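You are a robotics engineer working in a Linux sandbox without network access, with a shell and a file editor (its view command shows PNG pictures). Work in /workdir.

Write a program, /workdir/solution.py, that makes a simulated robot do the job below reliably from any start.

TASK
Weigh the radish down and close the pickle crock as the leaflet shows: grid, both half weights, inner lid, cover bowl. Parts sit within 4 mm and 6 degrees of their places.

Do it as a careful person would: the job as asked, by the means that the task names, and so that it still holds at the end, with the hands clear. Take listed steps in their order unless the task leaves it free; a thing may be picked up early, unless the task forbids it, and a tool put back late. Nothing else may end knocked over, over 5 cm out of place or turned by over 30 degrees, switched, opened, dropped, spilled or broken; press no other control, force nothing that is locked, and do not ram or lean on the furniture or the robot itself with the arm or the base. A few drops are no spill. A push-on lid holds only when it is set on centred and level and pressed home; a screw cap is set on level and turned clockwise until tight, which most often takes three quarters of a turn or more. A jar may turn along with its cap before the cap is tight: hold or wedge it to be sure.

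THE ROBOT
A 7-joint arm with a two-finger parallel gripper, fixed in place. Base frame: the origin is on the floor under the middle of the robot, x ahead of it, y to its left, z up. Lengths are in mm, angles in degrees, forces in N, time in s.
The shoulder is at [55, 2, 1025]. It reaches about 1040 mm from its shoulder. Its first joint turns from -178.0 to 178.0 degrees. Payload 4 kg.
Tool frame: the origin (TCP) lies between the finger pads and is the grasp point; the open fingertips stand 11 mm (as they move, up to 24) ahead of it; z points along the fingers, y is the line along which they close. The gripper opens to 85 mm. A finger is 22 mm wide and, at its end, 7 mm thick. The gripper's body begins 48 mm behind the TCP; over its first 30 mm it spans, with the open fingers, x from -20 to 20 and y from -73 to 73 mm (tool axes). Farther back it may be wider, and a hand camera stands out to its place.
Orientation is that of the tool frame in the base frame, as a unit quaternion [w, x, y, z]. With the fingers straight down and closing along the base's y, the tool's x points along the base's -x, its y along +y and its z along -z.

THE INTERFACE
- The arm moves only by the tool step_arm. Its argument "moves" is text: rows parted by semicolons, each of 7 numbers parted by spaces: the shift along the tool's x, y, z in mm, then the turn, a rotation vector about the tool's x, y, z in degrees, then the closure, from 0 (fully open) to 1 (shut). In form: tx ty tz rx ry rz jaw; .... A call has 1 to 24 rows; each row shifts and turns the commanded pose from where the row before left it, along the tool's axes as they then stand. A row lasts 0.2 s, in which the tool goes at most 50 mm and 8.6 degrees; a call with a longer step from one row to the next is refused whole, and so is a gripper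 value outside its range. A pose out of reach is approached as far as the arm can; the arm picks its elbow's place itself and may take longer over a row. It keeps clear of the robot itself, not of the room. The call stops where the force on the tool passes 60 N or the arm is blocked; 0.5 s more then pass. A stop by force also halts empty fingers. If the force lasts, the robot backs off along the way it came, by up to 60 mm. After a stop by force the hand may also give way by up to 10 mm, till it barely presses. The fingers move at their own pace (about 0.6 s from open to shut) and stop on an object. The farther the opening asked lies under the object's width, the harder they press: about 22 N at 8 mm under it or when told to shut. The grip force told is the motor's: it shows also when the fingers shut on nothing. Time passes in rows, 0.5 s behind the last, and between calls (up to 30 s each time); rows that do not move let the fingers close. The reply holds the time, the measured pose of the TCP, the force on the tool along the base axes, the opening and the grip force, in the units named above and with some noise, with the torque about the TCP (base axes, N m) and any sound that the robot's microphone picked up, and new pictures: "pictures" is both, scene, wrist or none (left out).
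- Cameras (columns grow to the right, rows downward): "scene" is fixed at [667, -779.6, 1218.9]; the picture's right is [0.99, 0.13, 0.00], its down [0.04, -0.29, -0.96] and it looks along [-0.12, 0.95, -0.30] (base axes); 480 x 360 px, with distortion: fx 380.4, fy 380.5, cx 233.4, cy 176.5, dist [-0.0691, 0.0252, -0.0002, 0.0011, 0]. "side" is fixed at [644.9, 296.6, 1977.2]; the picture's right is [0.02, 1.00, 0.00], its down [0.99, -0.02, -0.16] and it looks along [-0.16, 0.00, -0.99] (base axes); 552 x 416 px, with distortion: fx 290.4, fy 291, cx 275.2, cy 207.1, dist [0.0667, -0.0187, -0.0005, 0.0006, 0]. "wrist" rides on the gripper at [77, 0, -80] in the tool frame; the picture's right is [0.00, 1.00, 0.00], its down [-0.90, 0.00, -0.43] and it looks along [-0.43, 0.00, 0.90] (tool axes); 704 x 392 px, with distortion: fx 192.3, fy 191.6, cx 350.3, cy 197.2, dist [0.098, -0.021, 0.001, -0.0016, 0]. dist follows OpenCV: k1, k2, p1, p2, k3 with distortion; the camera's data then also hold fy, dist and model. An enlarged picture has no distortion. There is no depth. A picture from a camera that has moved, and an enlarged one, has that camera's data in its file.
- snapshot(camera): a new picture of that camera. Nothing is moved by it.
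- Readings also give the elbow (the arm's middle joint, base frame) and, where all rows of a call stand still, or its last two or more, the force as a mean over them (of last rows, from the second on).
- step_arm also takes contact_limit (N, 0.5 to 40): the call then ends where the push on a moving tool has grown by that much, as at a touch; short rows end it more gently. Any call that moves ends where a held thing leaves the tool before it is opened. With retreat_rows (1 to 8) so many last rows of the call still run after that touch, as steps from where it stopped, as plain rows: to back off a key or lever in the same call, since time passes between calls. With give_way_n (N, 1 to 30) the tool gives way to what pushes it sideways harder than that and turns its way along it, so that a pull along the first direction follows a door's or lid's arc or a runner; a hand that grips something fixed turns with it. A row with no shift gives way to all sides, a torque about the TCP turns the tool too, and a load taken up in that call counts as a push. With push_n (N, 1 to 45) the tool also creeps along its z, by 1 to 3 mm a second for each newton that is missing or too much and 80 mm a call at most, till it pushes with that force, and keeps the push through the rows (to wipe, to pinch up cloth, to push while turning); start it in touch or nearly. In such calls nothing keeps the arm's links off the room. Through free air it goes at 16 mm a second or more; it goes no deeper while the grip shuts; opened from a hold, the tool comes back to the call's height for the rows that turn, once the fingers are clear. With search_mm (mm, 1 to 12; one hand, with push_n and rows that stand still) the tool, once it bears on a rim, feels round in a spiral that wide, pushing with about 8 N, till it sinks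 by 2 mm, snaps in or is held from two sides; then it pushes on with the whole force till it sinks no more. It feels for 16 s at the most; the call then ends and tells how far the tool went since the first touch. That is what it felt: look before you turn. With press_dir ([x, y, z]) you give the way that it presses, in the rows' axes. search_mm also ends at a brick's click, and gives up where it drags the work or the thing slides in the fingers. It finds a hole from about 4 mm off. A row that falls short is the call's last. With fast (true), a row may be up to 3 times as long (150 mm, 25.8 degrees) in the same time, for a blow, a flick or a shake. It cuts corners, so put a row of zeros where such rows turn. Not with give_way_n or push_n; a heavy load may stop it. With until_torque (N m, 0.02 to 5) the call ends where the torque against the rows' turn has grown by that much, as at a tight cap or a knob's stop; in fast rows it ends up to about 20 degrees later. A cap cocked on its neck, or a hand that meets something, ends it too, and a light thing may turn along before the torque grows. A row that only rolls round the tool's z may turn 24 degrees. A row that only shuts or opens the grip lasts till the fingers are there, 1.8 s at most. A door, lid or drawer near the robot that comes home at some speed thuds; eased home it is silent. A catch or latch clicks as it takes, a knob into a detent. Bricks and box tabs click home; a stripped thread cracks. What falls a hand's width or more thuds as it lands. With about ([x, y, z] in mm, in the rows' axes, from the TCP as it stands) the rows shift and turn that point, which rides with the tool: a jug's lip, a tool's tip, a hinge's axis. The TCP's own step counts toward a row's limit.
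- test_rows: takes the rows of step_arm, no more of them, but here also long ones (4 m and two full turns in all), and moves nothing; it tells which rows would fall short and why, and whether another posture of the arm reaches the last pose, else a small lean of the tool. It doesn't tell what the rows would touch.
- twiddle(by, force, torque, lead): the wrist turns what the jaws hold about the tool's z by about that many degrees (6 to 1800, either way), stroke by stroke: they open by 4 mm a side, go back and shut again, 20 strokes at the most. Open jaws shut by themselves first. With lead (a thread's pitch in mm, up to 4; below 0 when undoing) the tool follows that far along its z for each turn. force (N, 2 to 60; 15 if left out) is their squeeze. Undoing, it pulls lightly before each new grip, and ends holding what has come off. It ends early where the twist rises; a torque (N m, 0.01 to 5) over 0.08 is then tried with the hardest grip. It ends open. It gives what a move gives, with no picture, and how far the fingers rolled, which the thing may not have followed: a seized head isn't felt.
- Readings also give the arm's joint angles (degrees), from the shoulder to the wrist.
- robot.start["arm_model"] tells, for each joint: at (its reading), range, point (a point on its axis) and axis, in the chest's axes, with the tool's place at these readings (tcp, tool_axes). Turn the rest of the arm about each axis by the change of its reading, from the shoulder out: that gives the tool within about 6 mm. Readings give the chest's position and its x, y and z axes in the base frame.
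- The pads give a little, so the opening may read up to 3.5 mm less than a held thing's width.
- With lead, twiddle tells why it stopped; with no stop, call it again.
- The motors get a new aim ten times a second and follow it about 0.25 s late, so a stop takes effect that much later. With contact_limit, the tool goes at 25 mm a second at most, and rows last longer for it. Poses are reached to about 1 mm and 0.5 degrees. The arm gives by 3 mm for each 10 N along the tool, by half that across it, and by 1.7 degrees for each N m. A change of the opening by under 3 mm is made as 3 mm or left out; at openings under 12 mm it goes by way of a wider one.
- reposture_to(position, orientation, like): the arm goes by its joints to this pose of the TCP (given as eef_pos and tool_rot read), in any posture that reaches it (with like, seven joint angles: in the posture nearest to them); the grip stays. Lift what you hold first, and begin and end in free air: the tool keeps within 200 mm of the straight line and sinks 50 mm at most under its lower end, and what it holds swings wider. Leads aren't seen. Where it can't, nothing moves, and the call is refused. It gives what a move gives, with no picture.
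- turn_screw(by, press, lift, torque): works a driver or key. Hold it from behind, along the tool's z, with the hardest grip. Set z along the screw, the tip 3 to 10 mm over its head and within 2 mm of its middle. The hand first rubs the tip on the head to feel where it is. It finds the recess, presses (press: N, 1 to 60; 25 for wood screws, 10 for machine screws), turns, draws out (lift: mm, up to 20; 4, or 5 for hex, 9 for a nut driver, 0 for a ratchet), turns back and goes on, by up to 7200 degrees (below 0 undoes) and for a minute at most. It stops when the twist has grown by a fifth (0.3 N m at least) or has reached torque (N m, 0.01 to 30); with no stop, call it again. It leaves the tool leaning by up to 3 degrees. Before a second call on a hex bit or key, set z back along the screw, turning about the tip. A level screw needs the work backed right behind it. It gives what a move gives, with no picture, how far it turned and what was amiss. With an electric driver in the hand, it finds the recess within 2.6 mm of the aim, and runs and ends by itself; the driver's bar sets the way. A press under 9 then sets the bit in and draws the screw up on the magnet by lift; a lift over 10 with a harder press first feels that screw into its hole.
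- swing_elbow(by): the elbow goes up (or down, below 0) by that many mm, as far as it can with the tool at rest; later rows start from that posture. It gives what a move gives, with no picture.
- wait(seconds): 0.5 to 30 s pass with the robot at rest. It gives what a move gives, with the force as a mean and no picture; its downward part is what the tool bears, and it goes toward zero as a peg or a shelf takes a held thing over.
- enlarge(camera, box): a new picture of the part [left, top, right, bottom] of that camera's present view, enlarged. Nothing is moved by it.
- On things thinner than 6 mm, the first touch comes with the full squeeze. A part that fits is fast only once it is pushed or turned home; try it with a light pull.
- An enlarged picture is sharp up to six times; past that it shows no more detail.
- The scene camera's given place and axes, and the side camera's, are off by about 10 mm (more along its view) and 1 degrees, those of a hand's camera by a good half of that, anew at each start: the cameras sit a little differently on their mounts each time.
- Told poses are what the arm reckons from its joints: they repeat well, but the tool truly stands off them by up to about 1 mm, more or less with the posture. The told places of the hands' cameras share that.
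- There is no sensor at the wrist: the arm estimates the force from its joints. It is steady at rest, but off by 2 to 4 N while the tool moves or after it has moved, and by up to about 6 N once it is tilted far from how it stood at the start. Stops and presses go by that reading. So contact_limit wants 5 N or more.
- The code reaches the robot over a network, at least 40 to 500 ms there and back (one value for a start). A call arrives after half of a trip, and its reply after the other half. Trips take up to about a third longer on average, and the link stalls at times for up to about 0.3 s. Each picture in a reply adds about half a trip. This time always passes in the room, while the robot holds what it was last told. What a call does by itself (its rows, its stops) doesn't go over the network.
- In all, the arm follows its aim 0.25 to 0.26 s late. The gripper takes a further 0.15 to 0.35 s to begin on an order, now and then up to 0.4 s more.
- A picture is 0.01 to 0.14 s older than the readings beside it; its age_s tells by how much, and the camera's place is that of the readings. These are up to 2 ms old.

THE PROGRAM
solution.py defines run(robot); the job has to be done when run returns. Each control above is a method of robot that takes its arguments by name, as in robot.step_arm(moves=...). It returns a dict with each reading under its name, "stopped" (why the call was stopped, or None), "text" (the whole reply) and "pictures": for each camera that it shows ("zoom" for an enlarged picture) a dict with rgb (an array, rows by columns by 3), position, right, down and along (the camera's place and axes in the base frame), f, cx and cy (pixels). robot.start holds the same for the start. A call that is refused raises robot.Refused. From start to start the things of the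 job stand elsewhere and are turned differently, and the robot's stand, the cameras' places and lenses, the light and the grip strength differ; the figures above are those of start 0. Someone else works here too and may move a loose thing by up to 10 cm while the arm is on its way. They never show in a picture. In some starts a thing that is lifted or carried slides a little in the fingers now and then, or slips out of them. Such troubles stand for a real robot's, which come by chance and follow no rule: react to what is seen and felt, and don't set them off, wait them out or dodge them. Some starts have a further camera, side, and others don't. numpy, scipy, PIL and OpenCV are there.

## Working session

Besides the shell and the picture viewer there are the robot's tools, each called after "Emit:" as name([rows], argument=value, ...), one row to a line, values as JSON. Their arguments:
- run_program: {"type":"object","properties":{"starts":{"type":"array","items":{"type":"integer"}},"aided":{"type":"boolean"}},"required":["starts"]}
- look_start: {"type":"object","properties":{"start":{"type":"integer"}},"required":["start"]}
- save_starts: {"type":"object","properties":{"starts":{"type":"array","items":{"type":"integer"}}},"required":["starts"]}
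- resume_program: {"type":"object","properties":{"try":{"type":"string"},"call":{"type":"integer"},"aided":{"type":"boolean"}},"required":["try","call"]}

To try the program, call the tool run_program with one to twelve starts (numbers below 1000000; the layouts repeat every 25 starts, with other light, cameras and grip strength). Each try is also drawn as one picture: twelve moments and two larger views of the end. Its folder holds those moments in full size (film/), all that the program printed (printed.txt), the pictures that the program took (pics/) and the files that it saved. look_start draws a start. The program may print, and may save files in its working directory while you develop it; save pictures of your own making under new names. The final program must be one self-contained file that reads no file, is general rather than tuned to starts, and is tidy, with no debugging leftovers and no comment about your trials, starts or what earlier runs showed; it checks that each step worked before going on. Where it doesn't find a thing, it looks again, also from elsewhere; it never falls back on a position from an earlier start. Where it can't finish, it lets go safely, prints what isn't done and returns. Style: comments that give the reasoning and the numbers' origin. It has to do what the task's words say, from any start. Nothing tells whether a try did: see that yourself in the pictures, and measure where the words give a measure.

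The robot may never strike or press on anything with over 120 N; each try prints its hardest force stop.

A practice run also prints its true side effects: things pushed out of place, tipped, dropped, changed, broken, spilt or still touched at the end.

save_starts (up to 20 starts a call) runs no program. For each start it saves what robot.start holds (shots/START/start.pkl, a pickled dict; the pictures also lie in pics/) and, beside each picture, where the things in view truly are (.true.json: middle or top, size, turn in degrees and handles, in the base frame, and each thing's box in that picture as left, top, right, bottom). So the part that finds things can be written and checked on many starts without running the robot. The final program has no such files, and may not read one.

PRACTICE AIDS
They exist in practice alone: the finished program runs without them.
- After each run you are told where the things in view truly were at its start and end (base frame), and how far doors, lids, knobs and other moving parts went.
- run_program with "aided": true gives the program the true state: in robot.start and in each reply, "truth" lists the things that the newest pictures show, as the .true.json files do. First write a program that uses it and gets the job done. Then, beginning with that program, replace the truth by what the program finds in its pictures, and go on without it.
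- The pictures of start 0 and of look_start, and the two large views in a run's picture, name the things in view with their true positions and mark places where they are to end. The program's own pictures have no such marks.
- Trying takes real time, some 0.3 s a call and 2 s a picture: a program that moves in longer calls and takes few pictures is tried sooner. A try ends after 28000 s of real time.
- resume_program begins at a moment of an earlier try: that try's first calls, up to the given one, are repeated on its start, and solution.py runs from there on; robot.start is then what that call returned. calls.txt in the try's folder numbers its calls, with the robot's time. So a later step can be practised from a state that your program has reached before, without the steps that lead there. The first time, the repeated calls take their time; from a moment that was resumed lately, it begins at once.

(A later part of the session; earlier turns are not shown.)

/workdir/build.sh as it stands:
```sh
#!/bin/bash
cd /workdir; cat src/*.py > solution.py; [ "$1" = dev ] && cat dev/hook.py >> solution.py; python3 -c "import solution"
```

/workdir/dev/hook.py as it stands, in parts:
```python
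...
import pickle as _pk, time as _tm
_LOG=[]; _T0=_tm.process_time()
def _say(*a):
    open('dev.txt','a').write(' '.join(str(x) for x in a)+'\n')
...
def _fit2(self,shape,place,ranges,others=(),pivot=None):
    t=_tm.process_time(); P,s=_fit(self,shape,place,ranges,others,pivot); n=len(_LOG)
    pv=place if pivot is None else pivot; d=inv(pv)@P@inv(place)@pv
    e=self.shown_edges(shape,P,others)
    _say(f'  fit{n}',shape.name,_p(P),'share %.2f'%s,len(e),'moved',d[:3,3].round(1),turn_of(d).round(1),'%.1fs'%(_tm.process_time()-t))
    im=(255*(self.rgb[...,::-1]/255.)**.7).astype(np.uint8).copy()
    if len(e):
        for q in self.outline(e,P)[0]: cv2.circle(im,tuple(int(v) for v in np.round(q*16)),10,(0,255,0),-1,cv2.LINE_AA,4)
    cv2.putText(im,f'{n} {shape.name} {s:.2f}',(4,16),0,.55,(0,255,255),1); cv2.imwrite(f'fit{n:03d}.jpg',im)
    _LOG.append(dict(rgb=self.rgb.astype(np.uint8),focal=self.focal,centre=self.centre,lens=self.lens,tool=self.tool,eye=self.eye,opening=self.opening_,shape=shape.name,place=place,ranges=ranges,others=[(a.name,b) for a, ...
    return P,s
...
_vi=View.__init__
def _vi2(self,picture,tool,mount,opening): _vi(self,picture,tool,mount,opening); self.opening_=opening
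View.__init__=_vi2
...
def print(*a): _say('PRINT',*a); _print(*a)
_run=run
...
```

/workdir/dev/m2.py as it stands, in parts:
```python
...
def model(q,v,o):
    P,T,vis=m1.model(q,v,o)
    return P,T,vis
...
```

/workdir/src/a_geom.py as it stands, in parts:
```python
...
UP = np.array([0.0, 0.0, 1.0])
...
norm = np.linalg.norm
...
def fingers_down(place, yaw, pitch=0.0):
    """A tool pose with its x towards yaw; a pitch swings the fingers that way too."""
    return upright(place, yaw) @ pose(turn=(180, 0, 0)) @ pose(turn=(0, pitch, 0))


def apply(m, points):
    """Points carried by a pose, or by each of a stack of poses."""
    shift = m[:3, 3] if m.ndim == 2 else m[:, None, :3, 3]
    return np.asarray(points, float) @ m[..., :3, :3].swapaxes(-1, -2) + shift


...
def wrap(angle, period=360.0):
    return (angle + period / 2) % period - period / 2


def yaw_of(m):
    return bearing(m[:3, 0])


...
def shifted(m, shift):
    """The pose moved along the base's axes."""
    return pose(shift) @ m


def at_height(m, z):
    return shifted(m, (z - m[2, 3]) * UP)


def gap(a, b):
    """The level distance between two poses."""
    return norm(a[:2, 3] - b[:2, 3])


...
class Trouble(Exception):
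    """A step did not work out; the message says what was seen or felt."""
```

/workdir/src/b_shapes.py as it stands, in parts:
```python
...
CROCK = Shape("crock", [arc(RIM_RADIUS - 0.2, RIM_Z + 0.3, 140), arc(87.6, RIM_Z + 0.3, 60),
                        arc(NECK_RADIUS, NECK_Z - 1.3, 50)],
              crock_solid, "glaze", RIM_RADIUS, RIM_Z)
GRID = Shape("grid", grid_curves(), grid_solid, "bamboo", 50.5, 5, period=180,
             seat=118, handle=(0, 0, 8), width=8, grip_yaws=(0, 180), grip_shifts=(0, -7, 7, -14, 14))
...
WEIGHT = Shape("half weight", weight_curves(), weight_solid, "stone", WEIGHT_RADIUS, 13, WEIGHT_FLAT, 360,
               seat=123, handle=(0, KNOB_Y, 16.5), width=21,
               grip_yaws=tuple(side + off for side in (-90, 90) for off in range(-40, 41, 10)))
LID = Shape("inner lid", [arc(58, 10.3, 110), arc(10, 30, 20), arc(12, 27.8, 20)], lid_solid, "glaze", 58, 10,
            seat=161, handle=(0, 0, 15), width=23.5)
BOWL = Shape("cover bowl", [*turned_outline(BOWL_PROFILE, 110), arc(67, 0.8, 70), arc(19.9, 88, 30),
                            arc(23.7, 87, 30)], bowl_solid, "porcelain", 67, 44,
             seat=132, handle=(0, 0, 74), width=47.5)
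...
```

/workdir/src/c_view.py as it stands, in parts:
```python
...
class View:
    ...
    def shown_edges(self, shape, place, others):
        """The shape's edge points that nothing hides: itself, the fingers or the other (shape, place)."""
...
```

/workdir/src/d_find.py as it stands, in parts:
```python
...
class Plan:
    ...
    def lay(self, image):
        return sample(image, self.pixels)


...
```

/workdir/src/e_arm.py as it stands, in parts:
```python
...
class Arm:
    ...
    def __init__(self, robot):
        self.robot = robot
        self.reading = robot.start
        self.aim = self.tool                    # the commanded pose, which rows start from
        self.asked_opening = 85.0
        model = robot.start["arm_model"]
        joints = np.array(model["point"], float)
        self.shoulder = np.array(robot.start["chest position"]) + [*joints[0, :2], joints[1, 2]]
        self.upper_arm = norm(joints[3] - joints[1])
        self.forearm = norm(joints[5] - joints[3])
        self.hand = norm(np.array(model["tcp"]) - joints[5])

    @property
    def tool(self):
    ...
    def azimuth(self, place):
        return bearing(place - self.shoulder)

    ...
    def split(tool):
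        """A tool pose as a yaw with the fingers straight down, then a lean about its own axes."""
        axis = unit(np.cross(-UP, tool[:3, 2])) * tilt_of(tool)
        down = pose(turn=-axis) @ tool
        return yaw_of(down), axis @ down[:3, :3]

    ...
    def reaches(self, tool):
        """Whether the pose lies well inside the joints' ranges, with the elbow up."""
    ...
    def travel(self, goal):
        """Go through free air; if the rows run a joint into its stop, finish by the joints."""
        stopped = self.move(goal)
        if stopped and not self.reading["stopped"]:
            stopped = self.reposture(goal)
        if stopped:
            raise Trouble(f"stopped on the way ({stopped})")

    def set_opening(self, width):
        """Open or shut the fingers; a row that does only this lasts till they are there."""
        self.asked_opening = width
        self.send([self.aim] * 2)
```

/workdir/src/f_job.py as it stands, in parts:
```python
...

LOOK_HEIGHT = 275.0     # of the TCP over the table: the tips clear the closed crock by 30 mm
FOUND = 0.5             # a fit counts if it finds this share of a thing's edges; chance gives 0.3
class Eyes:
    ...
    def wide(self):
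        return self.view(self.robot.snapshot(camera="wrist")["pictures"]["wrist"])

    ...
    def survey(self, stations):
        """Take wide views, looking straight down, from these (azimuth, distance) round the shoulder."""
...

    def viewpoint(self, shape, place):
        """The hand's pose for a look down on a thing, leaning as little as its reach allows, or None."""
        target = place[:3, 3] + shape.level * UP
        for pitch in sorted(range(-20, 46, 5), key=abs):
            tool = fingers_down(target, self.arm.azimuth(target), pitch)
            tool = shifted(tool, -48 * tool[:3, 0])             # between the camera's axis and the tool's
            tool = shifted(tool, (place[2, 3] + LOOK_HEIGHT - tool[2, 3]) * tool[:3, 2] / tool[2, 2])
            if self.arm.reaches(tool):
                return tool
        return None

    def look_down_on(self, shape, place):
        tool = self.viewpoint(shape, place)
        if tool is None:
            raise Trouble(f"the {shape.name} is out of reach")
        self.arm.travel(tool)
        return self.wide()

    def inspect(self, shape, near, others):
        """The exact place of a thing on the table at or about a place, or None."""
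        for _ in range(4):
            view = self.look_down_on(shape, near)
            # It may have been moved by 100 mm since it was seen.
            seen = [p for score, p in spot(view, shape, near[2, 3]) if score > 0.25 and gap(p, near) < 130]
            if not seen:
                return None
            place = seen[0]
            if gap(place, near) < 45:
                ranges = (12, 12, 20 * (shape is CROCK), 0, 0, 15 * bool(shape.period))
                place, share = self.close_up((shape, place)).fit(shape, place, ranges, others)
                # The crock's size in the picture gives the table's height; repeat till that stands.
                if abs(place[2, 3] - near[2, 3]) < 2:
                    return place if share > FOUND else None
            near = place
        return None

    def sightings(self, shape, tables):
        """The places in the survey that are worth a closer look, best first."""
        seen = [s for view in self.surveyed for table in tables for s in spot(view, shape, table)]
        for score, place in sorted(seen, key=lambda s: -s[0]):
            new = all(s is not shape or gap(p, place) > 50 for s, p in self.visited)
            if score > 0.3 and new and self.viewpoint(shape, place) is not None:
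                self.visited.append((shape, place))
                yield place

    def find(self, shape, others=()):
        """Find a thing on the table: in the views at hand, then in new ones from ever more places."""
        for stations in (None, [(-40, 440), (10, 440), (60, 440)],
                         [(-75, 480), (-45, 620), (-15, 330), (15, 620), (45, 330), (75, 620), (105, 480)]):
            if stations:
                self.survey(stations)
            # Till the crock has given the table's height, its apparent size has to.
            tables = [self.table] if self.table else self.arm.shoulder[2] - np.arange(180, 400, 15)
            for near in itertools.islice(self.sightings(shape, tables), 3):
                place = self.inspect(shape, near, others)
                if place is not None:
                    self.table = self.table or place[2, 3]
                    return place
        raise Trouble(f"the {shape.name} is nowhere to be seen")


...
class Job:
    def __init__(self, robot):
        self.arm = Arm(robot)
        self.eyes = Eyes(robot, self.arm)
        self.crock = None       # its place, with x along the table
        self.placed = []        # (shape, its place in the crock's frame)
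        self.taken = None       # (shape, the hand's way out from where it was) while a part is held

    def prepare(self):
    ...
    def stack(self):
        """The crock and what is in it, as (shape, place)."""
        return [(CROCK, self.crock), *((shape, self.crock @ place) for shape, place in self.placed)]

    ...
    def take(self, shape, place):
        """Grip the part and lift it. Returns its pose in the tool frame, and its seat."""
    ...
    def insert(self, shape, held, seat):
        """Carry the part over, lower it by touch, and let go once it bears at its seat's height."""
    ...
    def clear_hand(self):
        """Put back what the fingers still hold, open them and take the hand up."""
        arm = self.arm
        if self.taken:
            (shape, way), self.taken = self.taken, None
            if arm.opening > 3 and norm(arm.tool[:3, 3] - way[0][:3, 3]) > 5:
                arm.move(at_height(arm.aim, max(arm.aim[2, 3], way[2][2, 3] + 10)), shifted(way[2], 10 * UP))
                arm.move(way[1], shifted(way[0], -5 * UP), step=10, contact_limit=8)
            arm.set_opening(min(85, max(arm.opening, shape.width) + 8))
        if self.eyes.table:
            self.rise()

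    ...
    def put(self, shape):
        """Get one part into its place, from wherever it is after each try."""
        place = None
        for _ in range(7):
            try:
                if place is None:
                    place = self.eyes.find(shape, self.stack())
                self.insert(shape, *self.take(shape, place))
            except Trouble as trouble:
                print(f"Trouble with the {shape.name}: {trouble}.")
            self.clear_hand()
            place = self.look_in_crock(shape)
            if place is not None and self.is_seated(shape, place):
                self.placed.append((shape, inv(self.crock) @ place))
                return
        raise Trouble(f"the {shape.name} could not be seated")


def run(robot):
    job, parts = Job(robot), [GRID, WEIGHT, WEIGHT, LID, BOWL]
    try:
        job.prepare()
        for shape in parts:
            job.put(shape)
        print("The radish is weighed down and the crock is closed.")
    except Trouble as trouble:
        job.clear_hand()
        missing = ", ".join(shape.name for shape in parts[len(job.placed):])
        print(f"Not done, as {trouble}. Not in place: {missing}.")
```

View /workdir/tmp/m.png

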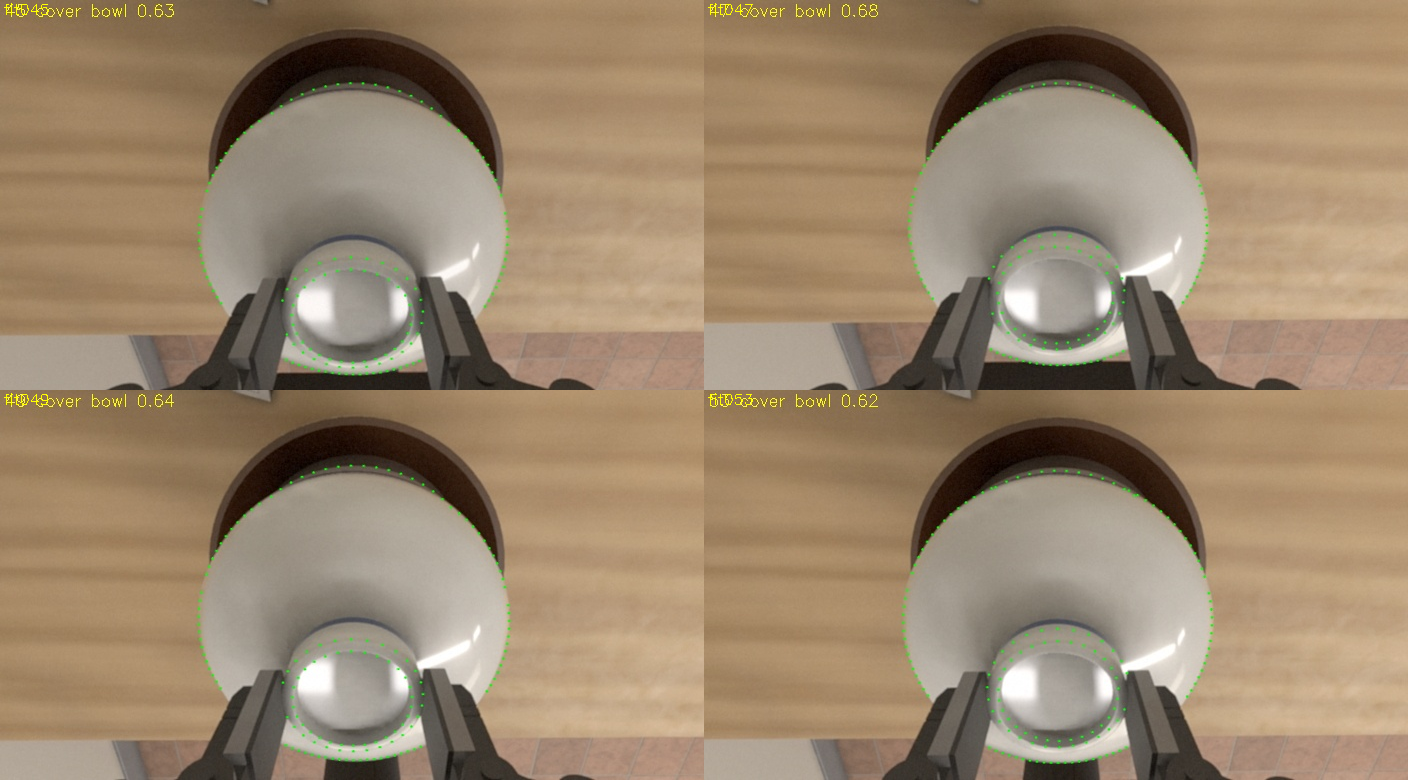

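```bash
cd /workdir && python3 - <<'E'
p='src/f_job.py'; s=open(p).read()
s=s.replace("""LOOK_HEIGHT = 275.0     # of the TCP over the table: the tips clear the closed crock by 30 mm""","""LOOK_HEIGHT = 300.0     # of the TCP over the table: the tips clear the leaflet, the tallest thing on it""")
s=s.replace("""            if score > 0.3 and new and self.viewpoint(shape, place) is not None:
""","""            if score > 0.3 and new and norm((place[:3, 3] - self.arm.shoulder)[:2]) < self.arm.reach:
""")
old=s[s.index("    def viewpoint("):s.index("    def inspect(")]
new='''    def look_down_on(self, shape, place):
        """Bring the camera over a thing, leaning the hand as little as its reach allows."""
        target = place[:3, 3] + shape.level * UP
        for pitch in sorted(range(-20, 46, 5), key=abs):
            tool = fingers_down(target, self.arm.azimuth(target), pitch)
            tool = shifted(tool, -48 * tool[:3, 0])             # between the camera's axis and the tool's
            tool = shifted(tool, (place[2, 3] + LOOK_HEIGHT - tool[2, 3]) * tool[:3, 2] / tool[2, 2])
            if self.arm.reaches(tool):
                self.arm.travel(tool)
                return self.wide()
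        raise Trouble(f"the {shape.name} is out of reach")

'''
s=s.replace(old,new)
s=s.replace('''    def find(self, shape, others=()):
        """Find a thing on the table: in the views at hand, then in new ones from ever more places."""
''','''    def find(self, shape, others=(), hints=()):
        """Find a thing on the table: about the hinted places, in the views at hand, then in ever more new ones."""
        for near in hints:
            place = self.inspect(shape, at_height(near, self.table), others)
            if place is not None:
                return place
''')
s=s.replace("""            if stations:
                self.survey(stations)
""","""            if stations:
                self.survey(stations)
            elif hints:
                continue
""")
s=s.replace("""        self.taken = None       # (shape, the hand's way out from where it was) while a part is held
""","""        self.taken = None       # (shape, the hand's way out from where it was) while a part is held
""")
s=s.replace("""            (shape, way), self.taken = self.taken, None
            if arm.opening > 3""","""            (shape, way), self.taken = self.taken, None
            arm.set_opening(0)                  # if the part has just slipped out, they are still closing
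            if arm.opening > 3""")
s=s.replace("""        place = None
        for _ in range(7):
            try:
                if place is None:
                    place = self.eyes.find(shape, self.stack())
                self.insert(shape, *self.take(shape, place))
            except Trouble as trouble:
                print(f"Trouble with the {shape.name}: {trouble}.")
            self.clear_hand()
""","""        place, hints = None, []
        for _ in range(7):
            try:
                if place is None:
                    place = self.eyes.find(shape, self.stack(), hints)
                self.insert(shape, *self.take(shape, place))
            except Trouble as trouble:
                print(f"Trouble with the {shape.name}: {trouble}.")
            # If it is not in the crock, it is most likely under the hand or about where it lay.
            hints = [self.arm.tool] + [place] * (place is not None and gap(place, self.arm.tool) > 60)
            self.clear_hand()
""")
open(p,'w').write(s)
p='src/e_arm.py'; s=open(p).read()
s=s.replace("""        self.hand = norm(np.array(model["tcp"]) - joints[5])
""","""        self.hand = norm(np.array(model["tcp"]) - joints[5])
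        self.reach = self.upper_arm + self.forearm + self.hand / 2      # level, with the hand leaning by 30 degrees
""")
open(p,'w').write(s)
p='dev/hook.py'; s=open(p).read()
s=s.replace("pivot=pivot,result=P,share=s))","pivot=pivot,result=P,share=s,truth=self.truth_))")
s=s.replace("self.opening_=opening","self.opening_=opening; self.truth_=_TR[0]")
s=s.replace("_LOG=[];","_LOG=[]; _TR=[None];")
s=s.replace("""    e=self.shown_edges(shape,P,others)
""","""    e=self.shown_edges(shape,P,others); tr=''
    if self.truth_ and shape.name!='fingers':
        c=apply(P,[[0,27.5*(shape is WEIGHT),{GRID:14,WEIGHT:16,LID:15,BOWL:44,CROCK:84}[shape]]])[0]
        T=[t for t in (self.truth_['things'] if isinstance(self.truth_,dict) else self.truth_) if shape.name in t['name']]
        if T:
            T=min(T,key=lambda t:norm(c-t['centre'])); tr=f"ERR {(c-T['centre']).round(1)} dyaw {wrap(yaw_of(P)-T['yaw'],shape.period or 1e-9):.1f} ttilt {T.get('tilt')}"
""")
s=s.replace("'%.1fs'%(_tm.process_time()-t))","'%.1fs'%(_tm.process_time()-t),tr)")
s=s.replace("""def run(robot):
    try: _run(robot)""","""class _R:
    def __init__(s,r): s.r=r; s.start=r.start; s.Refused=r.Refused
    def __getattr__(s,n):
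        def f(**k):
            x=getattr(s.r,n)(**k)
            if x.get('pictures'): _TR[0]=x.get('truth')
            if x.get('sound') or 'thud' in x.get('text',''): _say('   SOUND',x.get('sound'),[l for l in x['text'].split('\\n') if 'thud' in l])
            return x
        return f
def run(robot):
    try: _run(_R(robot))""")
open(p,'w').write(s)
E
./build.sh dev
```

```text
(no output)
```

Emit:
run_program(starts=[2004,2002,2006,2007,2009,2010,2011,2012], aided=true)

```text
start 2004: the program crashed; ended at 59 s after 30 calls; force stops 0; side effects: none; picture: runs/015_start2004/film.png
truly, at the start (base frame, mm): bamboo grid middle [505.0, 185.0, 754.0], turned -77.0 degrees; half weight middle [498.0, 335.0, 756.0], turned 62.0 degrees; half weight middle [381.0, 481.0, 756.0], turned 49.0 degrees; inner lid middle [410.0, -280.0, 755.0], turned 60.0 degrees; cover bowl middle [576.0, -326.0, 784.0], turned 93.0 degrees; pickle crock middle [580.0, 0.0, 824.0], turned -90.0 degrees
truly, at the end (base frame, mm): bamboo grid middle [579.0, 1.0, 872.0], turned 90.0 degrees; half weight middle [498.0, 335.0, 756.0], turned 62.0 degrees; half weight middle [381.0, 481.0, 756.0], turned 49.0 degrees; inner lid middle [410.0, -280.0, 755.0], turned 60.0 degrees; cover bowl middle [576.0, -326.0, 784.0], turned 93.0 degrees; pickle crock middle [580.0, 0.0, 824.0], turned -90.0 degrees; leaflet middle [843.0, 258.0, 873.0], turned -104.0 degrees
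Traceback (most recent call last):
  File "solution.py", line 1117, in run
    try: _run(_R(robot))
         ~~~~^^^^^^^^^^^
  File "solution.py", line 1051, in run
    job.put(shape)
    ~~~~~~~^^^^^^^
  File "solution.py", line 1037, in put
    hints = [self.arm.tool] + [place] * (place is not None and gap(place, self.arm.tool) > 60)
                              ~~~~~~~~^~~~~~~~~~~~~~~~~~~~~~~~~~~~~~~~~~~~~~~~~~~~~~~~~~~~~~~~
TypeError: can't multiply sequence by non-int of type 'numpy.bool'

start 2002: the program crashed; ended at 61 s after 30 calls; force stops 0; side effects: none; picture: runs/015_start2002/film.png
truly, at the start (base frame, mm): bamboo grid middle [249.0, 444.0, 754.0], turned -25.0 degrees; half weight middle [250.0, 631.0, 756.0], turned 24.0 degrees; half weight middle [123.0, 590.0, 756.0], turned 98.0 degrees; inner lid middle [320.0, 207.0, 755.0], turned -171.0 degrees; cover bowl middle [601.0, 75.0, 784.0], turned 97.0 degrees; pickle crock middle [445.0, 375.0, 824.0], turned -45.0 degrees
truly, at the end (base frame, mm): bamboo grid middle [446.0, 376.0, 872.0], turned 135.0 degrees; half weight middle [250.0, 631.0, 756.0], turned 24.0 degrees; half weight middle [123.0, 590.0, 756.0], turned 98.0 degrees; inner lid middle [320.0, 207.0, 755.0], turned -171.0 degrees; cover bowl middle [601.0, 75.0, 784.0], turned 97.0 degrees; pickle crock middle [445.0, 375.0, 824.0], turned -45.0 degrees; leaflet middle [417.0, 815.0, 873.0], turned -54.0 degrees
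Traceback (most recent call last):
  File "solution.py", line 1117, in run
    try: _run(_R(robot))
         ~~~~^^^^^^^^^^^
  File "solution.py", line 1051, in run
    job.put(shape)
    ~~~~~~~^^^^^^^
  File "solution.py", line 1037, in put
    hints = [self.arm.tool] + [place] * (place is not None and gap(place, self.arm.tool) > 60)
                              ~~~~~~~~^~~~~~~~~~~~~~~~~~~~~~~~~~~~~~~~~~~~~~~~~~~~~~~~~~~~~~~~
TypeError: can't multiply sequence by non-int of type 'numpy.bool'

start 2006: the program crashed; ended at 40 s after 17 calls; force stops 0; side effects: none; picture: runs/015_start2006/film.png
truly, at the start (base frame, mm): bamboo grid middle [446.0, 55.0, 754.0], turned 96.0 degrees; half weight middle [544.0, 196.0, 756.0], turned -78.0 degrees; half weight middle [492.0, 319.0, 756.0], turned 135.0 degrees; inner lid middle [546.0, -351.0, 755.0], turned -80.0 degrees; cover bowl middle [543.0, -583.0, 784.0], turned 68.0 degrees; pickle crock middle [480.0, -150.0, 824.0], turned -90.0 degrees
truly, at the end (base frame, mm): bamboo grid middle [505.0, 87.0, 754.0], turned 95.0 degrees; half weight middle [544.0, 196.0, 756.0], turned -78.0 degrees; half weight middle [492.0, 319.0, 756.0], turned 135.0 degrees; inner lid middle [546.0, -351.0, 755.0], turned -80.0 degrees; cover bowl middle [543.0, -583.0, 784.0], turned 68.0 degrees; pickle crock middle [480.0, -150.0, 824.0], turned -90.0 degrees; leaflet middle [805.0, 109.0, 873.0], turned -88.0 degrees
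Trouble with the grid: it is no longer where it was.
Traceback (most recent call last):
  File "solution.py", line 1117, in run
    try: _run(_R(robot))
         ~~~~^^^^^^^^^^^
  File "solution.py", line 1051, in run
    job.put(shape)
    ~~~~~~~^^^^^^^
  File "solution.py", line 1037, in put
    hints = [self.arm.tool] + [place] * (place is not None and gap(place, self.arm.tool) > 60)
                              ~~~~~~~~^~~~~~~~~~~~~~~~~~~~~~~~~~~~~~~~~~~~~~~~~~~~~~~~~~~~~~~~
TypeError: can't multiply sequence by non-int of type 'numpy.bool'

start 2007: the program crashed; ended at 33 s after 17 calls; force stops 0; side effects: none; picture: runs/015_start2007/film.png
truly, at the start (base frame, mm): bamboo grid middle [437.0, -25.0, 754.0], turned -173.0 degrees; half weight middle [661.0, 146.0, 756.0], turned 171.0 degrees; half weight middle [462.0, 246.0, 756.0], turned 113.0 degrees; inner lid middle [562.0, -223.0, 755.0], turned -178.0 degrees; cover bowl middle [492.0, -427.0, 784.0], turned 176.0 degrees
truly, at the end (base frame, mm): bamboo grid middle [421.0, -81.0, 754.0], turned -175.0 degrees; half weight middle [661.0, 146.0, 756.0], turned 171.0 degrees; half weight middle [462.0, 246.0, 756.0], turned 113.0 degrees; inner lid middle [562.0, -223.0, 755.0], turned -178.0 degrees; cover bowl middle [492.0, -427.0, 784.0], turned 176.0 degrees; pickle crock middle [630.0, 0.0, 824.0], turned -90.0 degrees
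Trouble with the grid: it is no longer where it was.
Traceback (most recent call last):
  File "solution.py", line 1117, in run
    try: _run(_R(robot))
         ~~~~^^^^^^^^^^^
  File "solution.py", line 1051, in run
    job.put(shape)
    ~~~~~~~^^^^^^^
  File "solution.py", line 1037, in put
    hints = [self.arm.tool] + [place] * (place is not None and gap(place, self.arm.tool) > 60)
                              ~~~~~~~~^~~~~~~~~~~~~~~~~~~~~~~~~~~~~~~~~~~~~~~~~~~~~~~~~~~~~~~~
TypeError: can't multiply sequence by non-int of type 'numpy.bool'

start 2009: the program crashed; ended at 67 s after 29 calls; force stops 0; side effects: none; picture: runs/015_start2009/film.png
truly, at the start (base frame, mm): bamboo grid middle [247.0, 359.0, 754.0], turned 79.0 degrees; half weight middle [327.0, 503.0, 756.0], turned 128.0 degrees; half weight middle [56.0, 508.0, 756.0], turned -48.0 degrees; inner lid middle [517.0, 38.0, 755.0], turned 10.0 degrees; cover bowl middle [693.0, 136.0, 784.0], turned 66.0 degrees; pickle crock middle [516.0, 304.0, 824.0], turned -45.0 degrees
truly, at the end (base frame, mm): bamboo grid middle [515.0, 304.0, 872.0], turned -45.0 degrees; half weight middle [327.0, 503.0, 756.0], turned 128.0 degrees; half weight middle [56.0, 508.0, 756.0], turned -48.0 degrees; inner lid middle [517.0, 38.0, 755.0], turned 10.0 degrees; cover bowl middle [693.0, 136.0, 784.0], turned 66.0 degrees; pickle crock middle [516.0, 304.0, 824.0], turned -45.0 degrees
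Traceback (most recent call last):
  File "solution.py", line 1117, in run
    try: _run(_R(robot))
         ~~~~^^^^^^^^^^^
  File "solution.py", line 1051, in run
    job.put(shape)
    ~~~~~~~^^^^^^^
  File "solution.py", line 1037, in put
    hints = [self.arm.tool] + [place] * (place is not None and gap(place, self.arm.tool) > 60)
                              ~~~~~~~~^~~~~~~~~~~~~~~~~~~~~~~~~~~~~~~~~~~~~~~~~~~~~~~~~~~~~~~~
TypeError: can't multiply sequence by non-int of type 'numpy.bool'

start 2010: the program crashed; ended at 57 s after 29 calls; force stops 0; side effects: none; picture: runs/015_start2010/film.png
truly, at the start (base frame, mm): bamboo grid middle [271.0, 291.0, 754.0], turned 83.0 degrees; half weight middle [171.0, 549.0, 756.0], turned -12.0 degrees; half weight middle [136.0, 722.0, 756.0], turned 57.0 degrees; inner lid middle [386.0, 111.0, 755.0], turned -21.0 degrees; cover bowl middle [602.0, 11.0, 784.0], turned 122.0 degrees; pickle crock middle [410.0, 410.0, 824.0], turned -45.0 degrees
truly, at the end (base frame, mm): bamboo grid middle [410.0, 410.0, 872.0], turned 135.0 degrees; half weight middle [171.0, 549.0, 756.0], turned -12.0 degrees; half weight middle [136.0, 722.0, 756.0], turned 57.0 degrees; inner lid middle [386.0, 111.0, 755.0], turned -21.0 degrees; cover bowl middle [602.0, 11.0, 784.0], turned 122.0 degrees; pickle crock middle [410.0, 410.0, 824.0], turned -45.0 degrees
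Traceback (most recent call last):
  File "solution.py", line 1117, in run
    try: _run(_R(robot))
         ~~~~^^^^^^^^^^^
  File "solution.py", line 1051, in run
    job.put(shape)
    ~~~~~~~^^^^^^^
  File "solution.py", line 1037, in put
    hints = [self.arm.tool] + [place] * (place is not None and gap(place, self.arm.tool) > 60)
                              ~~~~~~~~^~~~~~~~~~~~~~~~~~~~~~~~~~~~~~~~~~~~~~~~~~~~~~~~~~~~~~~~
TypeError: can't multiply sequence by non-int of type 'numpy.bool'

start 2011: the program crashed; ended at 62 s after 29 calls; force stops 0; side effects: none; picture: runs/015_start2011/film.png
truly, at the start (base frame, mm): bamboo grid middle [217.0, 399.0, 754.0], turned 73.0 degrees; half weight middle [355.0, 517.0, 756.0], turned -90.0 degrees; half weight middle [120.0, 492.0, 756.0], turned 22.0 degrees; inner lid middle [363.0, 135.0, 755.0], turned -22.0 degrees; cover bowl middle [721.0, -10.0, 784.0], turned 132.0 degrees; pickle crock middle [445.0, 375.0, 824.0], turned -45.0 degrees
truly, at the end (base frame, mm): bamboo grid middle [446.0, 375.0, 872.0], turned -45.0 degrees; half weight middle [355.0, 517.0, 756.0], turned -90.0 degrees; half weight middle [120.0, 492.0, 756.0], turned 22.0 degrees; inner lid middle [363.0, 135.0, 755.0], turned -22.0 degrees; cover bowl middle [721.0, -10.0, 784.0], turned 132.0 degrees; pickle crock middle [445.0, 375.0, 824.0], turned -45.0 degrees; leaflet middle [407.0, 783.0, 873.0], turned -48.0 degrees
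Traceback (most recent call last):
  File "solution.py", line 1117, in run
    try: _run(_R(robot))
         ~~~~^^^^^^^^^^^
  File "solution.py", line 1051, in run
    job.put(shape)
    ~~~~~~~^^^^^^^
  File "solution.py", line 1037, in put
    hints = [self.arm.tool] + [place] * (place is not None and gap(place, self.arm.tool) > 60)
                              ~~~~~~~~^~~~~~~~~~~~~~~~~~~~~~~~~~~~~~~~~~~~~~~~~~~~~~~~~~~~~~~~
TypeError: can't multiply sequence by non-int of type 'numpy.bool'

start 2012: the program crashed; ended at 65 s after 30 calls; force stops 0; side effects: none; picture: runs/015_start2012/film.png
truly, at the start (base frame, mm): bamboo grid middle [308.0, 69.0, 754.0], turned 96.0 degrees; half weight middle [399.0, 213.0, 756.0], turned 62.0 degrees; half weight middle [328.0, 379.0, 756.0], turned -30.0 degrees; inner lid middle [331.0, -351.0, 755.0], turned -37.0 degrees; cover bowl middle [552.0, -313.0, 784.0], turned -73.0 degrees; pickle crock middle [480.0, -100.0, 824.0], turned -90.0 degrees
truly, at the end (base frame, mm): bamboo grid middle [481.0, -99.0, 872.0], turned -90.0 degrees; half weight middle [399.0, 213.0, 756.0], turned 62.0 degrees; half weight middle [328.0, 379.0, 756.0], turned -30.0 degrees; inner lid middle [331.0, -351.0, 755.0], turned -37.0 degrees; cover bowl middle [552.0, -313.0, 784.0], turned -73.0 degrees; pickle crock middle [480.0, -100.0, 824.0], turned -90.0 degrees; leaflet middle [790.0, 213.0, 873.0], turned -92.0 degrees
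Traceback (most recent call last):
  File "solution.py", line 1117, in run
    try: _run(_R(robot))
         ~~~~^^^^^^^^^^^
  File "solution.py", line 1051, in run
    job.put(shape)
    ~~~~~~~^^^^^^^
  File "solution.py", line 1037, in put
    hints = [self.arm.tool] + [place] * (place is not None and gap(place, self.arm.tool) > 60)
                              ~~~~~~~~^~~~~~~~~~~~~~~~~~~~~~~~~~~~~~~~~~~~~~~~~~~~~~~~~~~~~~~~
TypeError: can't multiply sequence by non-int of type 'numpy.bool'
```

```bash
cd /workdir && python3 - <<'E'
p='src/f_job.py'; s=open(p).read()
s=s.replace("hints = [self.arm.tool] + [place] * (place is not None and gap(place, self.arm.tool) > 60)","hints = [] if place is None else [self.arm.tool, place]")
open(p,'w').write(s)
E
./build.sh dev
```

```text
(no output)
```

Emit:
run_program(starts=[2004], aided=true)

```text
start 2004: the program ran to its end; ended at 248 s after 142 calls; force stops 0; side effects: none; picture: runs/016_start2004/film.png
truly, at the start (base frame, mm): bamboo grid middle [505.0, 185.0, 754.0], turned -77.0 degrees; half weight middle [498.0, 335.0, 756.0], turned 62.0 degrees; half weight middle [381.0, 481.0, 756.0], turned 49.0 degrees; inner lid middle [410.0, -280.0, 755.0], turned 60.0 degrees; cover bowl middle [576.0, -326.0, 784.0], turned 93.0 degrees; pickle crock middle [580.0, 0.0, 824.0], turned -90.0 degrees
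truly, at the end (base frame, mm): bamboo grid middle [580.0, 0.0, 872.0], turned 90.0 degrees; half weight middle [552.0, 0.0, 879.0], turned 90.0 degrees; half weight middle [609.0, 0.0, 879.0], turned -90.0 degrees; inner lid middle [580.0, 0.0, 916.0], turned 90.0 degrees; cover bowl middle [579.0, 0.0, 916.0], turned 123.0 degrees; pickle crock middle [580.0, 0.0, 824.0], turned -90.0 degrees
The grid stopped 8 mm over its seat.
Trouble with the half weight: it is no longer where it was.
The radish is weighed down and the crock is closed.
```

```bash
cd /workdir/runs && grep -E "ERR|PRINT|SOUND" 016_start2004/dev.txt | sed -E 's/\[[^]]*\] yaw [-0-9.]+ //' | cut -c1-170
```

```text
  fit2 crock tilt 0.0 share 0.89 250 moved [-0.8  1.6 -0.2] [0. 0. 0.] 0.3s ERR [ 0.9 -0.  -0.6] dyaw -0.0 ttilt 0
  fit3 grid tilt 0.0 share 0.91 316 moved [-1.6  0.4  0. ] [ 0.   0.  -2.1] 0.4s ERR [ 0.5  0.6 -0.6] dyaw -0.1 ttilt 0
  fit4 grid tilt 0.0 share 0.97 287 moved [0.3 0.5 0. ] [ 0.   0.  -0.1] 0.2s ERR [-0.1  0.8 -0.6] dyaw -0.2 ttilt 0
  fit5 grid tilt 0.3 share 0.79 198 moved [ 0.1 -0.5 -1.3] [ 0.1  0.5 -0. ] 0.2s ERR [-0.9 -0.8  0.1] dyaw 0.2 ttilt 0
  fit6 crock tilt 0.0 share 0.76 205 moved [-0.3  1.3  0. ] [0. 0. 0.] 0.1s ERR [-0.4 -0.4 -0.6] dyaw -0.0 ttilt 0
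  fit7 grid tilt 0.5 share 0.80 198 moved [-0.1  0.   0. ] [-0.1 -0.3  0. ] 0.2s ERR [-0.4 -1.5  0.5] dyaw -0.3 ttilt 0
  fit8 crock tilt 0.0 share 0.65 195 moved [-0.   0.2  0. ] [0. 0. 0.] 0.1s ERR [-0.6 -0.4 -0.6] dyaw -0.0 ttilt 0
PRINT The grid stopped 8 mm over its seat.
  fit9 grid tilt 0.5 share 0.82 207 moved [ 0.1 -0.1  6.1] [0.3 0.6 0. ] 0.2s ERR [-0.2 -1.3  0.2] dyaw 0.0 ttilt 0
  fit10 crock tilt 0.0 share 0.77 205 moved [ 0.3 -0.4  0. ] [0. 0. 0.] 0.1s ERR [-0.2 -0.1 -0.6] dyaw -0.0 ttilt 0
  fit11 grid tilt 0.6 share 0.82 206 moved [-0.   0.   0.2] [-0.1 -0.3 -0. ] 0.2s ERR [-0.8 -0.6  0.9] dyaw -0.0 ttilt 1
  fit12 crock tilt 0.0 share 0.63 198 moved [-0.2  0.3  0. ] [0. 0. 0.] 0.1s ERR [-0.5 -0.3 -0.6] dyaw -0.0 ttilt 0
  fit13 grid tilt 3.0 share 0.79 314 moved [ 0.9 -0.8 -2. ] [-2.3 -1.9 -0.2] 0.2s ERR [ 0.8  0.1 -2.6] dyaw -0.2 ttilt 0
  fit14 crock tilt 0.0 share 0.87 250 moved [ 0.5 -1.   0. ] [0. 0. 0.] 0.1s ERR [ 0.5  0.2 -0.6] dyaw -0.0 ttilt 0
  fit15 half weight tilt 0.0 share 0.76 174 moved [ 0.8 -0.5  0. ] [0.  0.  2.3] 0.3s ERR [ 0.2  0.3 -0.6] dyaw 0.3 ttilt 0
  fit16 half weight tilt 0.0 share 0.92 174 moved [-0.5  0.3  0. ] [ 0.  0. -0.] 0.1s ERR [-0.4 -0.  -0.6] dyaw 0.3 ttilt 0
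  fit17 half weight tilt 4.1 share 0.71 145 moved [ 0.  -0.5  0.2] [-0.1  4.   6.2] 0.2s ERR [ 0.4 -0.7 -0.5] dyaw -0.4 ttilt 0
  fit18 crock tilt 0.0 share 0.88 168 moved [-0.  0.  0.] [0. 0. 0.] 0.1s ERR [ 0.5  0.1 -0.6] dyaw -0.0 ttilt 0
  fit19 half weight tilt 0.4 share 0.76 146 moved [ 0.2 -0.2 -0.2] [0.2 0.1 0.2] 0.2s ERR [0.8 0.3 0.1] dyaw -0.3 ttilt 4
  fit20 crock tilt 0.0 share 0.88 192 moved [0.1 0.  0. ] [0. 0. 0.] 0.1s ERR [ 0.5  0.2 -0.6] dyaw -0.0 ttilt 0
  fit22 half weight tilt 0.6 share 0.88 84 moved [ 0.  -0.9  0.5] [0.4 0.3 0.4] 0.2s ERR [0.9 0.2 0.1] dyaw 0.3 ttilt 0
  fit24 crock tilt 0.0 share 0.86 250 moved [-0.1 -0.   0. ] [0. 0. 0.] 0.1s ERR [ 0.5  0.1 -0.6] dyaw -0.0 ttilt 0
  fit25 grid tilt 3.0 share 0.86 190 moved [-0.  -0.1  0. ] [0. 0. 0.] 0.2s ERR [-0.1  0.1 -2.6] dyaw -0.1 ttilt 0
  fit26 half weight tilt 0.0 share 0.79 179 moved [-1.7 -1.4  0. ] [0.  0.  4.2] 0.3s ERR [ 0.6  0.4 -0.6] dyaw 0.2 ttilt 0
  fit27 half weight tilt 0.0 share 0.12 164 moved [3.  0.6 0. ] [0.  0.  0.4] 0.2s ERR [-53.9  15.9  -0.6] dyaw 3.6 ttilt 0
PRINT Trouble with the half weight: it is no longer where it was.
  fit29 crock tilt 0.0 share 0.86 250 moved [-0.2  0.1  0. ] [0. 0. 0.] 0.1s ERR [ 0.4 -0.1 -0.6] dyaw -0.0 ttilt 0
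  fit30 grid tilt 3.0 share 0.86 190 moved [ 0.   0.1 -0. ] [-0.  -0.   0.1] 0.2s ERR [-0.2 -0.1 -2.6] dyaw -0.1 ttilt 0
  fit31 half weight tilt 0.0 share 0.77 175 moved [ 1.  -0.1  0. ] [0.  0.  2.4] 0.3s ERR [ 0.4 -0.3 -0.6] dyaw -0.6 ttilt 0
  fit32 half weight tilt 0.0 share 0.81 165 moved [-0.3  0.7  0. ] [ 0.  0. -0.] 0.1s ERR [-0.3 -0.  -0.6] dyaw -0.7 ttilt 0
  fit33 half weight tilt 1.3 share 0.75 123 moved [-1.   0.7 -1.9] [-0.   1.2  0. ] 0.1s ERR [ 0.3 -0.4  1. ] dyaw 0.1 ttilt 0
  fit34 crock tilt 0.0 share 0.64 182 moved [0.2 0.7 0. ] [0. 0. 0.] 0.1s ERR [-0.3  0.1 -0.6] dyaw -0.0 ttilt 0
  fit35 half weight tilt 0.1 share 0.76 123 moved [-0.2  0.   0.1] [ 0.1 -0.1 -0.1] 0.1s ERR [ 0.6 -0.1  0.7] dyaw 0.4 ttilt 1
  fit36 crock tilt 0.0 share 0.58 182 moved [-0.4 -0.1  0. ] [0. 0. 0.] 0.1s ERR [-0.1 -0.2 -0.6] dyaw -0.0 ttilt 0
  fit38 half weight tilt 1.9 share 0.93 152 moved [-0.3  0.7 -3.4] [1.9 0.1 0. ] 0.2s ERR [-0.5 -0.  -3.1] dyaw -0.1 ttilt 0
  fit39 crock tilt 0.0 share 0.86 250 moved [ 0.4 -0.4  0. ] [0. 0. 0.] 0.1s ERR [ 0.3  0.2 -0.6] dyaw -0.0 ttilt 0
  fit40 grid tilt 3.0 share 0.95 64 moved [ 0.1 -0.4  0. ] [0. 0. 0.] 0.2s ERR [ 0.   0.2 -2.6] dyaw -0.0 ttilt 0
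  fit41 inner lid tilt 0.0 share 0.90 150 moved [-4.2 -2.5  0. ] [0. 0. 0.] 0.1s ERR [ 0.   0.9 -0.6] dyaw 0.0 ttilt 0
  fit42 inner lid tilt 0.0 share 0.80 133 moved [-0.1 -0.7  0. ] [0. 0. 0.] 0.1s ERR [-0.1  0.1 -0.6] dyaw 0.0 ttilt 0
  fit43 inner lid tilt 0.5 share 0.89 120 moved [ 0.8 -0.4 -1.1] [-0.2 -0.3 -0. ] 0.1s ERR [ 0.8 -0.   0.6] dyaw 0.0 ttilt 0
  fit44 crock tilt 0.0 share 0.90 128 moved [-0.4  0.1  0. ] [0. 0. 0.] 0.1s ERR [ 0.2 -0.2 -0.6] dyaw -0.0 ttilt 0
  fit45 inner lid tilt 0.2 share 0.85 118 moved [ 0.   0.1 -0.1] [0.1 0.1 0. ] 0.1s ERR [ 0.9 -0.3  0.1] dyaw 0.0 ttilt 0
  fit46 crock tilt 0.0 share 0.70 148 moved [0.1 0.1 0. ] [0. 0. 0.] 0.1s ERR [ 0.1 -0.2 -0.6] dyaw -0.0 ttilt 0
  fit48 inner lid tilt 0.5 share 0.97 150 moved [ 0.  -0.1  1.5] [ 0.5 -0.   0. ] 0.1s ERR [ 0.3 -0.2  0.9] dyaw -0.0 ttilt 0
  fit49 crock tilt 0.0 share 1.00 200 moved [ 0.1 -0.3  0. ] [0. 0. 0.] 0.1s ERR [ 0.4 -0.1 -0.6] dyaw -0.0 ttilt 0
  fit50 cover bowl tilt 0.0 share 0.89 170 moved [ 1.7 -0.3  0. ] [0. 0. 0.] 0.2s ERR [ 0.1 -0.  -0.6] dyaw 0.0 ttilt 0
  fit51 cover bowl tilt 0.0 share 0.74 167 moved [ 0.1 -0.5  0. ] [0. 0. 0.] 0.2s ERR [ 0.1 -0.6 -0.6] dyaw 0.0 ttilt 0
  fit52 cover bowl tilt 0.2 share 0.64 147 moved [ 0.9 -0.4 -1.1] [ 0.1 -0.   0. ] 0.2s ERR [1.1 0.  0.4] dyaw 0.0 ttilt 0
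  fit53 crock tilt 0.0 share 1.00 87 moved [0.  0.1 0. ] [0. 0. 0.] 0.2s ERR [ 0.2 -0.  -0.6] dyaw -0.0 ttilt 0
  fit54 cover bowl tilt 0.5 share 0.63 145 moved [-0.1 -0.3  0.1] [-0.3  0.1  0. ] 0.2s ERR [0.8 0.  0.2] dyaw 0.0 ttilt 0
  fit55 crock tilt 0.0 share 1.00 93 moved [0.1 0.3 0. ] [0. 0. 0.] 0.2s ERR [-0.1  0.1 -0.6] dyaw -0.0 ttilt 0
  fit57 cover bowl tilt 0.1 share 0.88 170 moved [0.4 0.1 0.9] [-0.1 -0.1  0. ] 0.5s ERR [0.8 0.4 0.2] dyaw -0.0 ttilt 0
  fit58 crock tilt 0.0 share 0.99 200 moved [ 0.1 -0.4  0. ] [0. 0. 0.] 0.1s ERR [ 0.3  0.2 -0.6] dyaw -0.0 ttilt 0
PRINT The radish is weighed down and the crock is closed.
```

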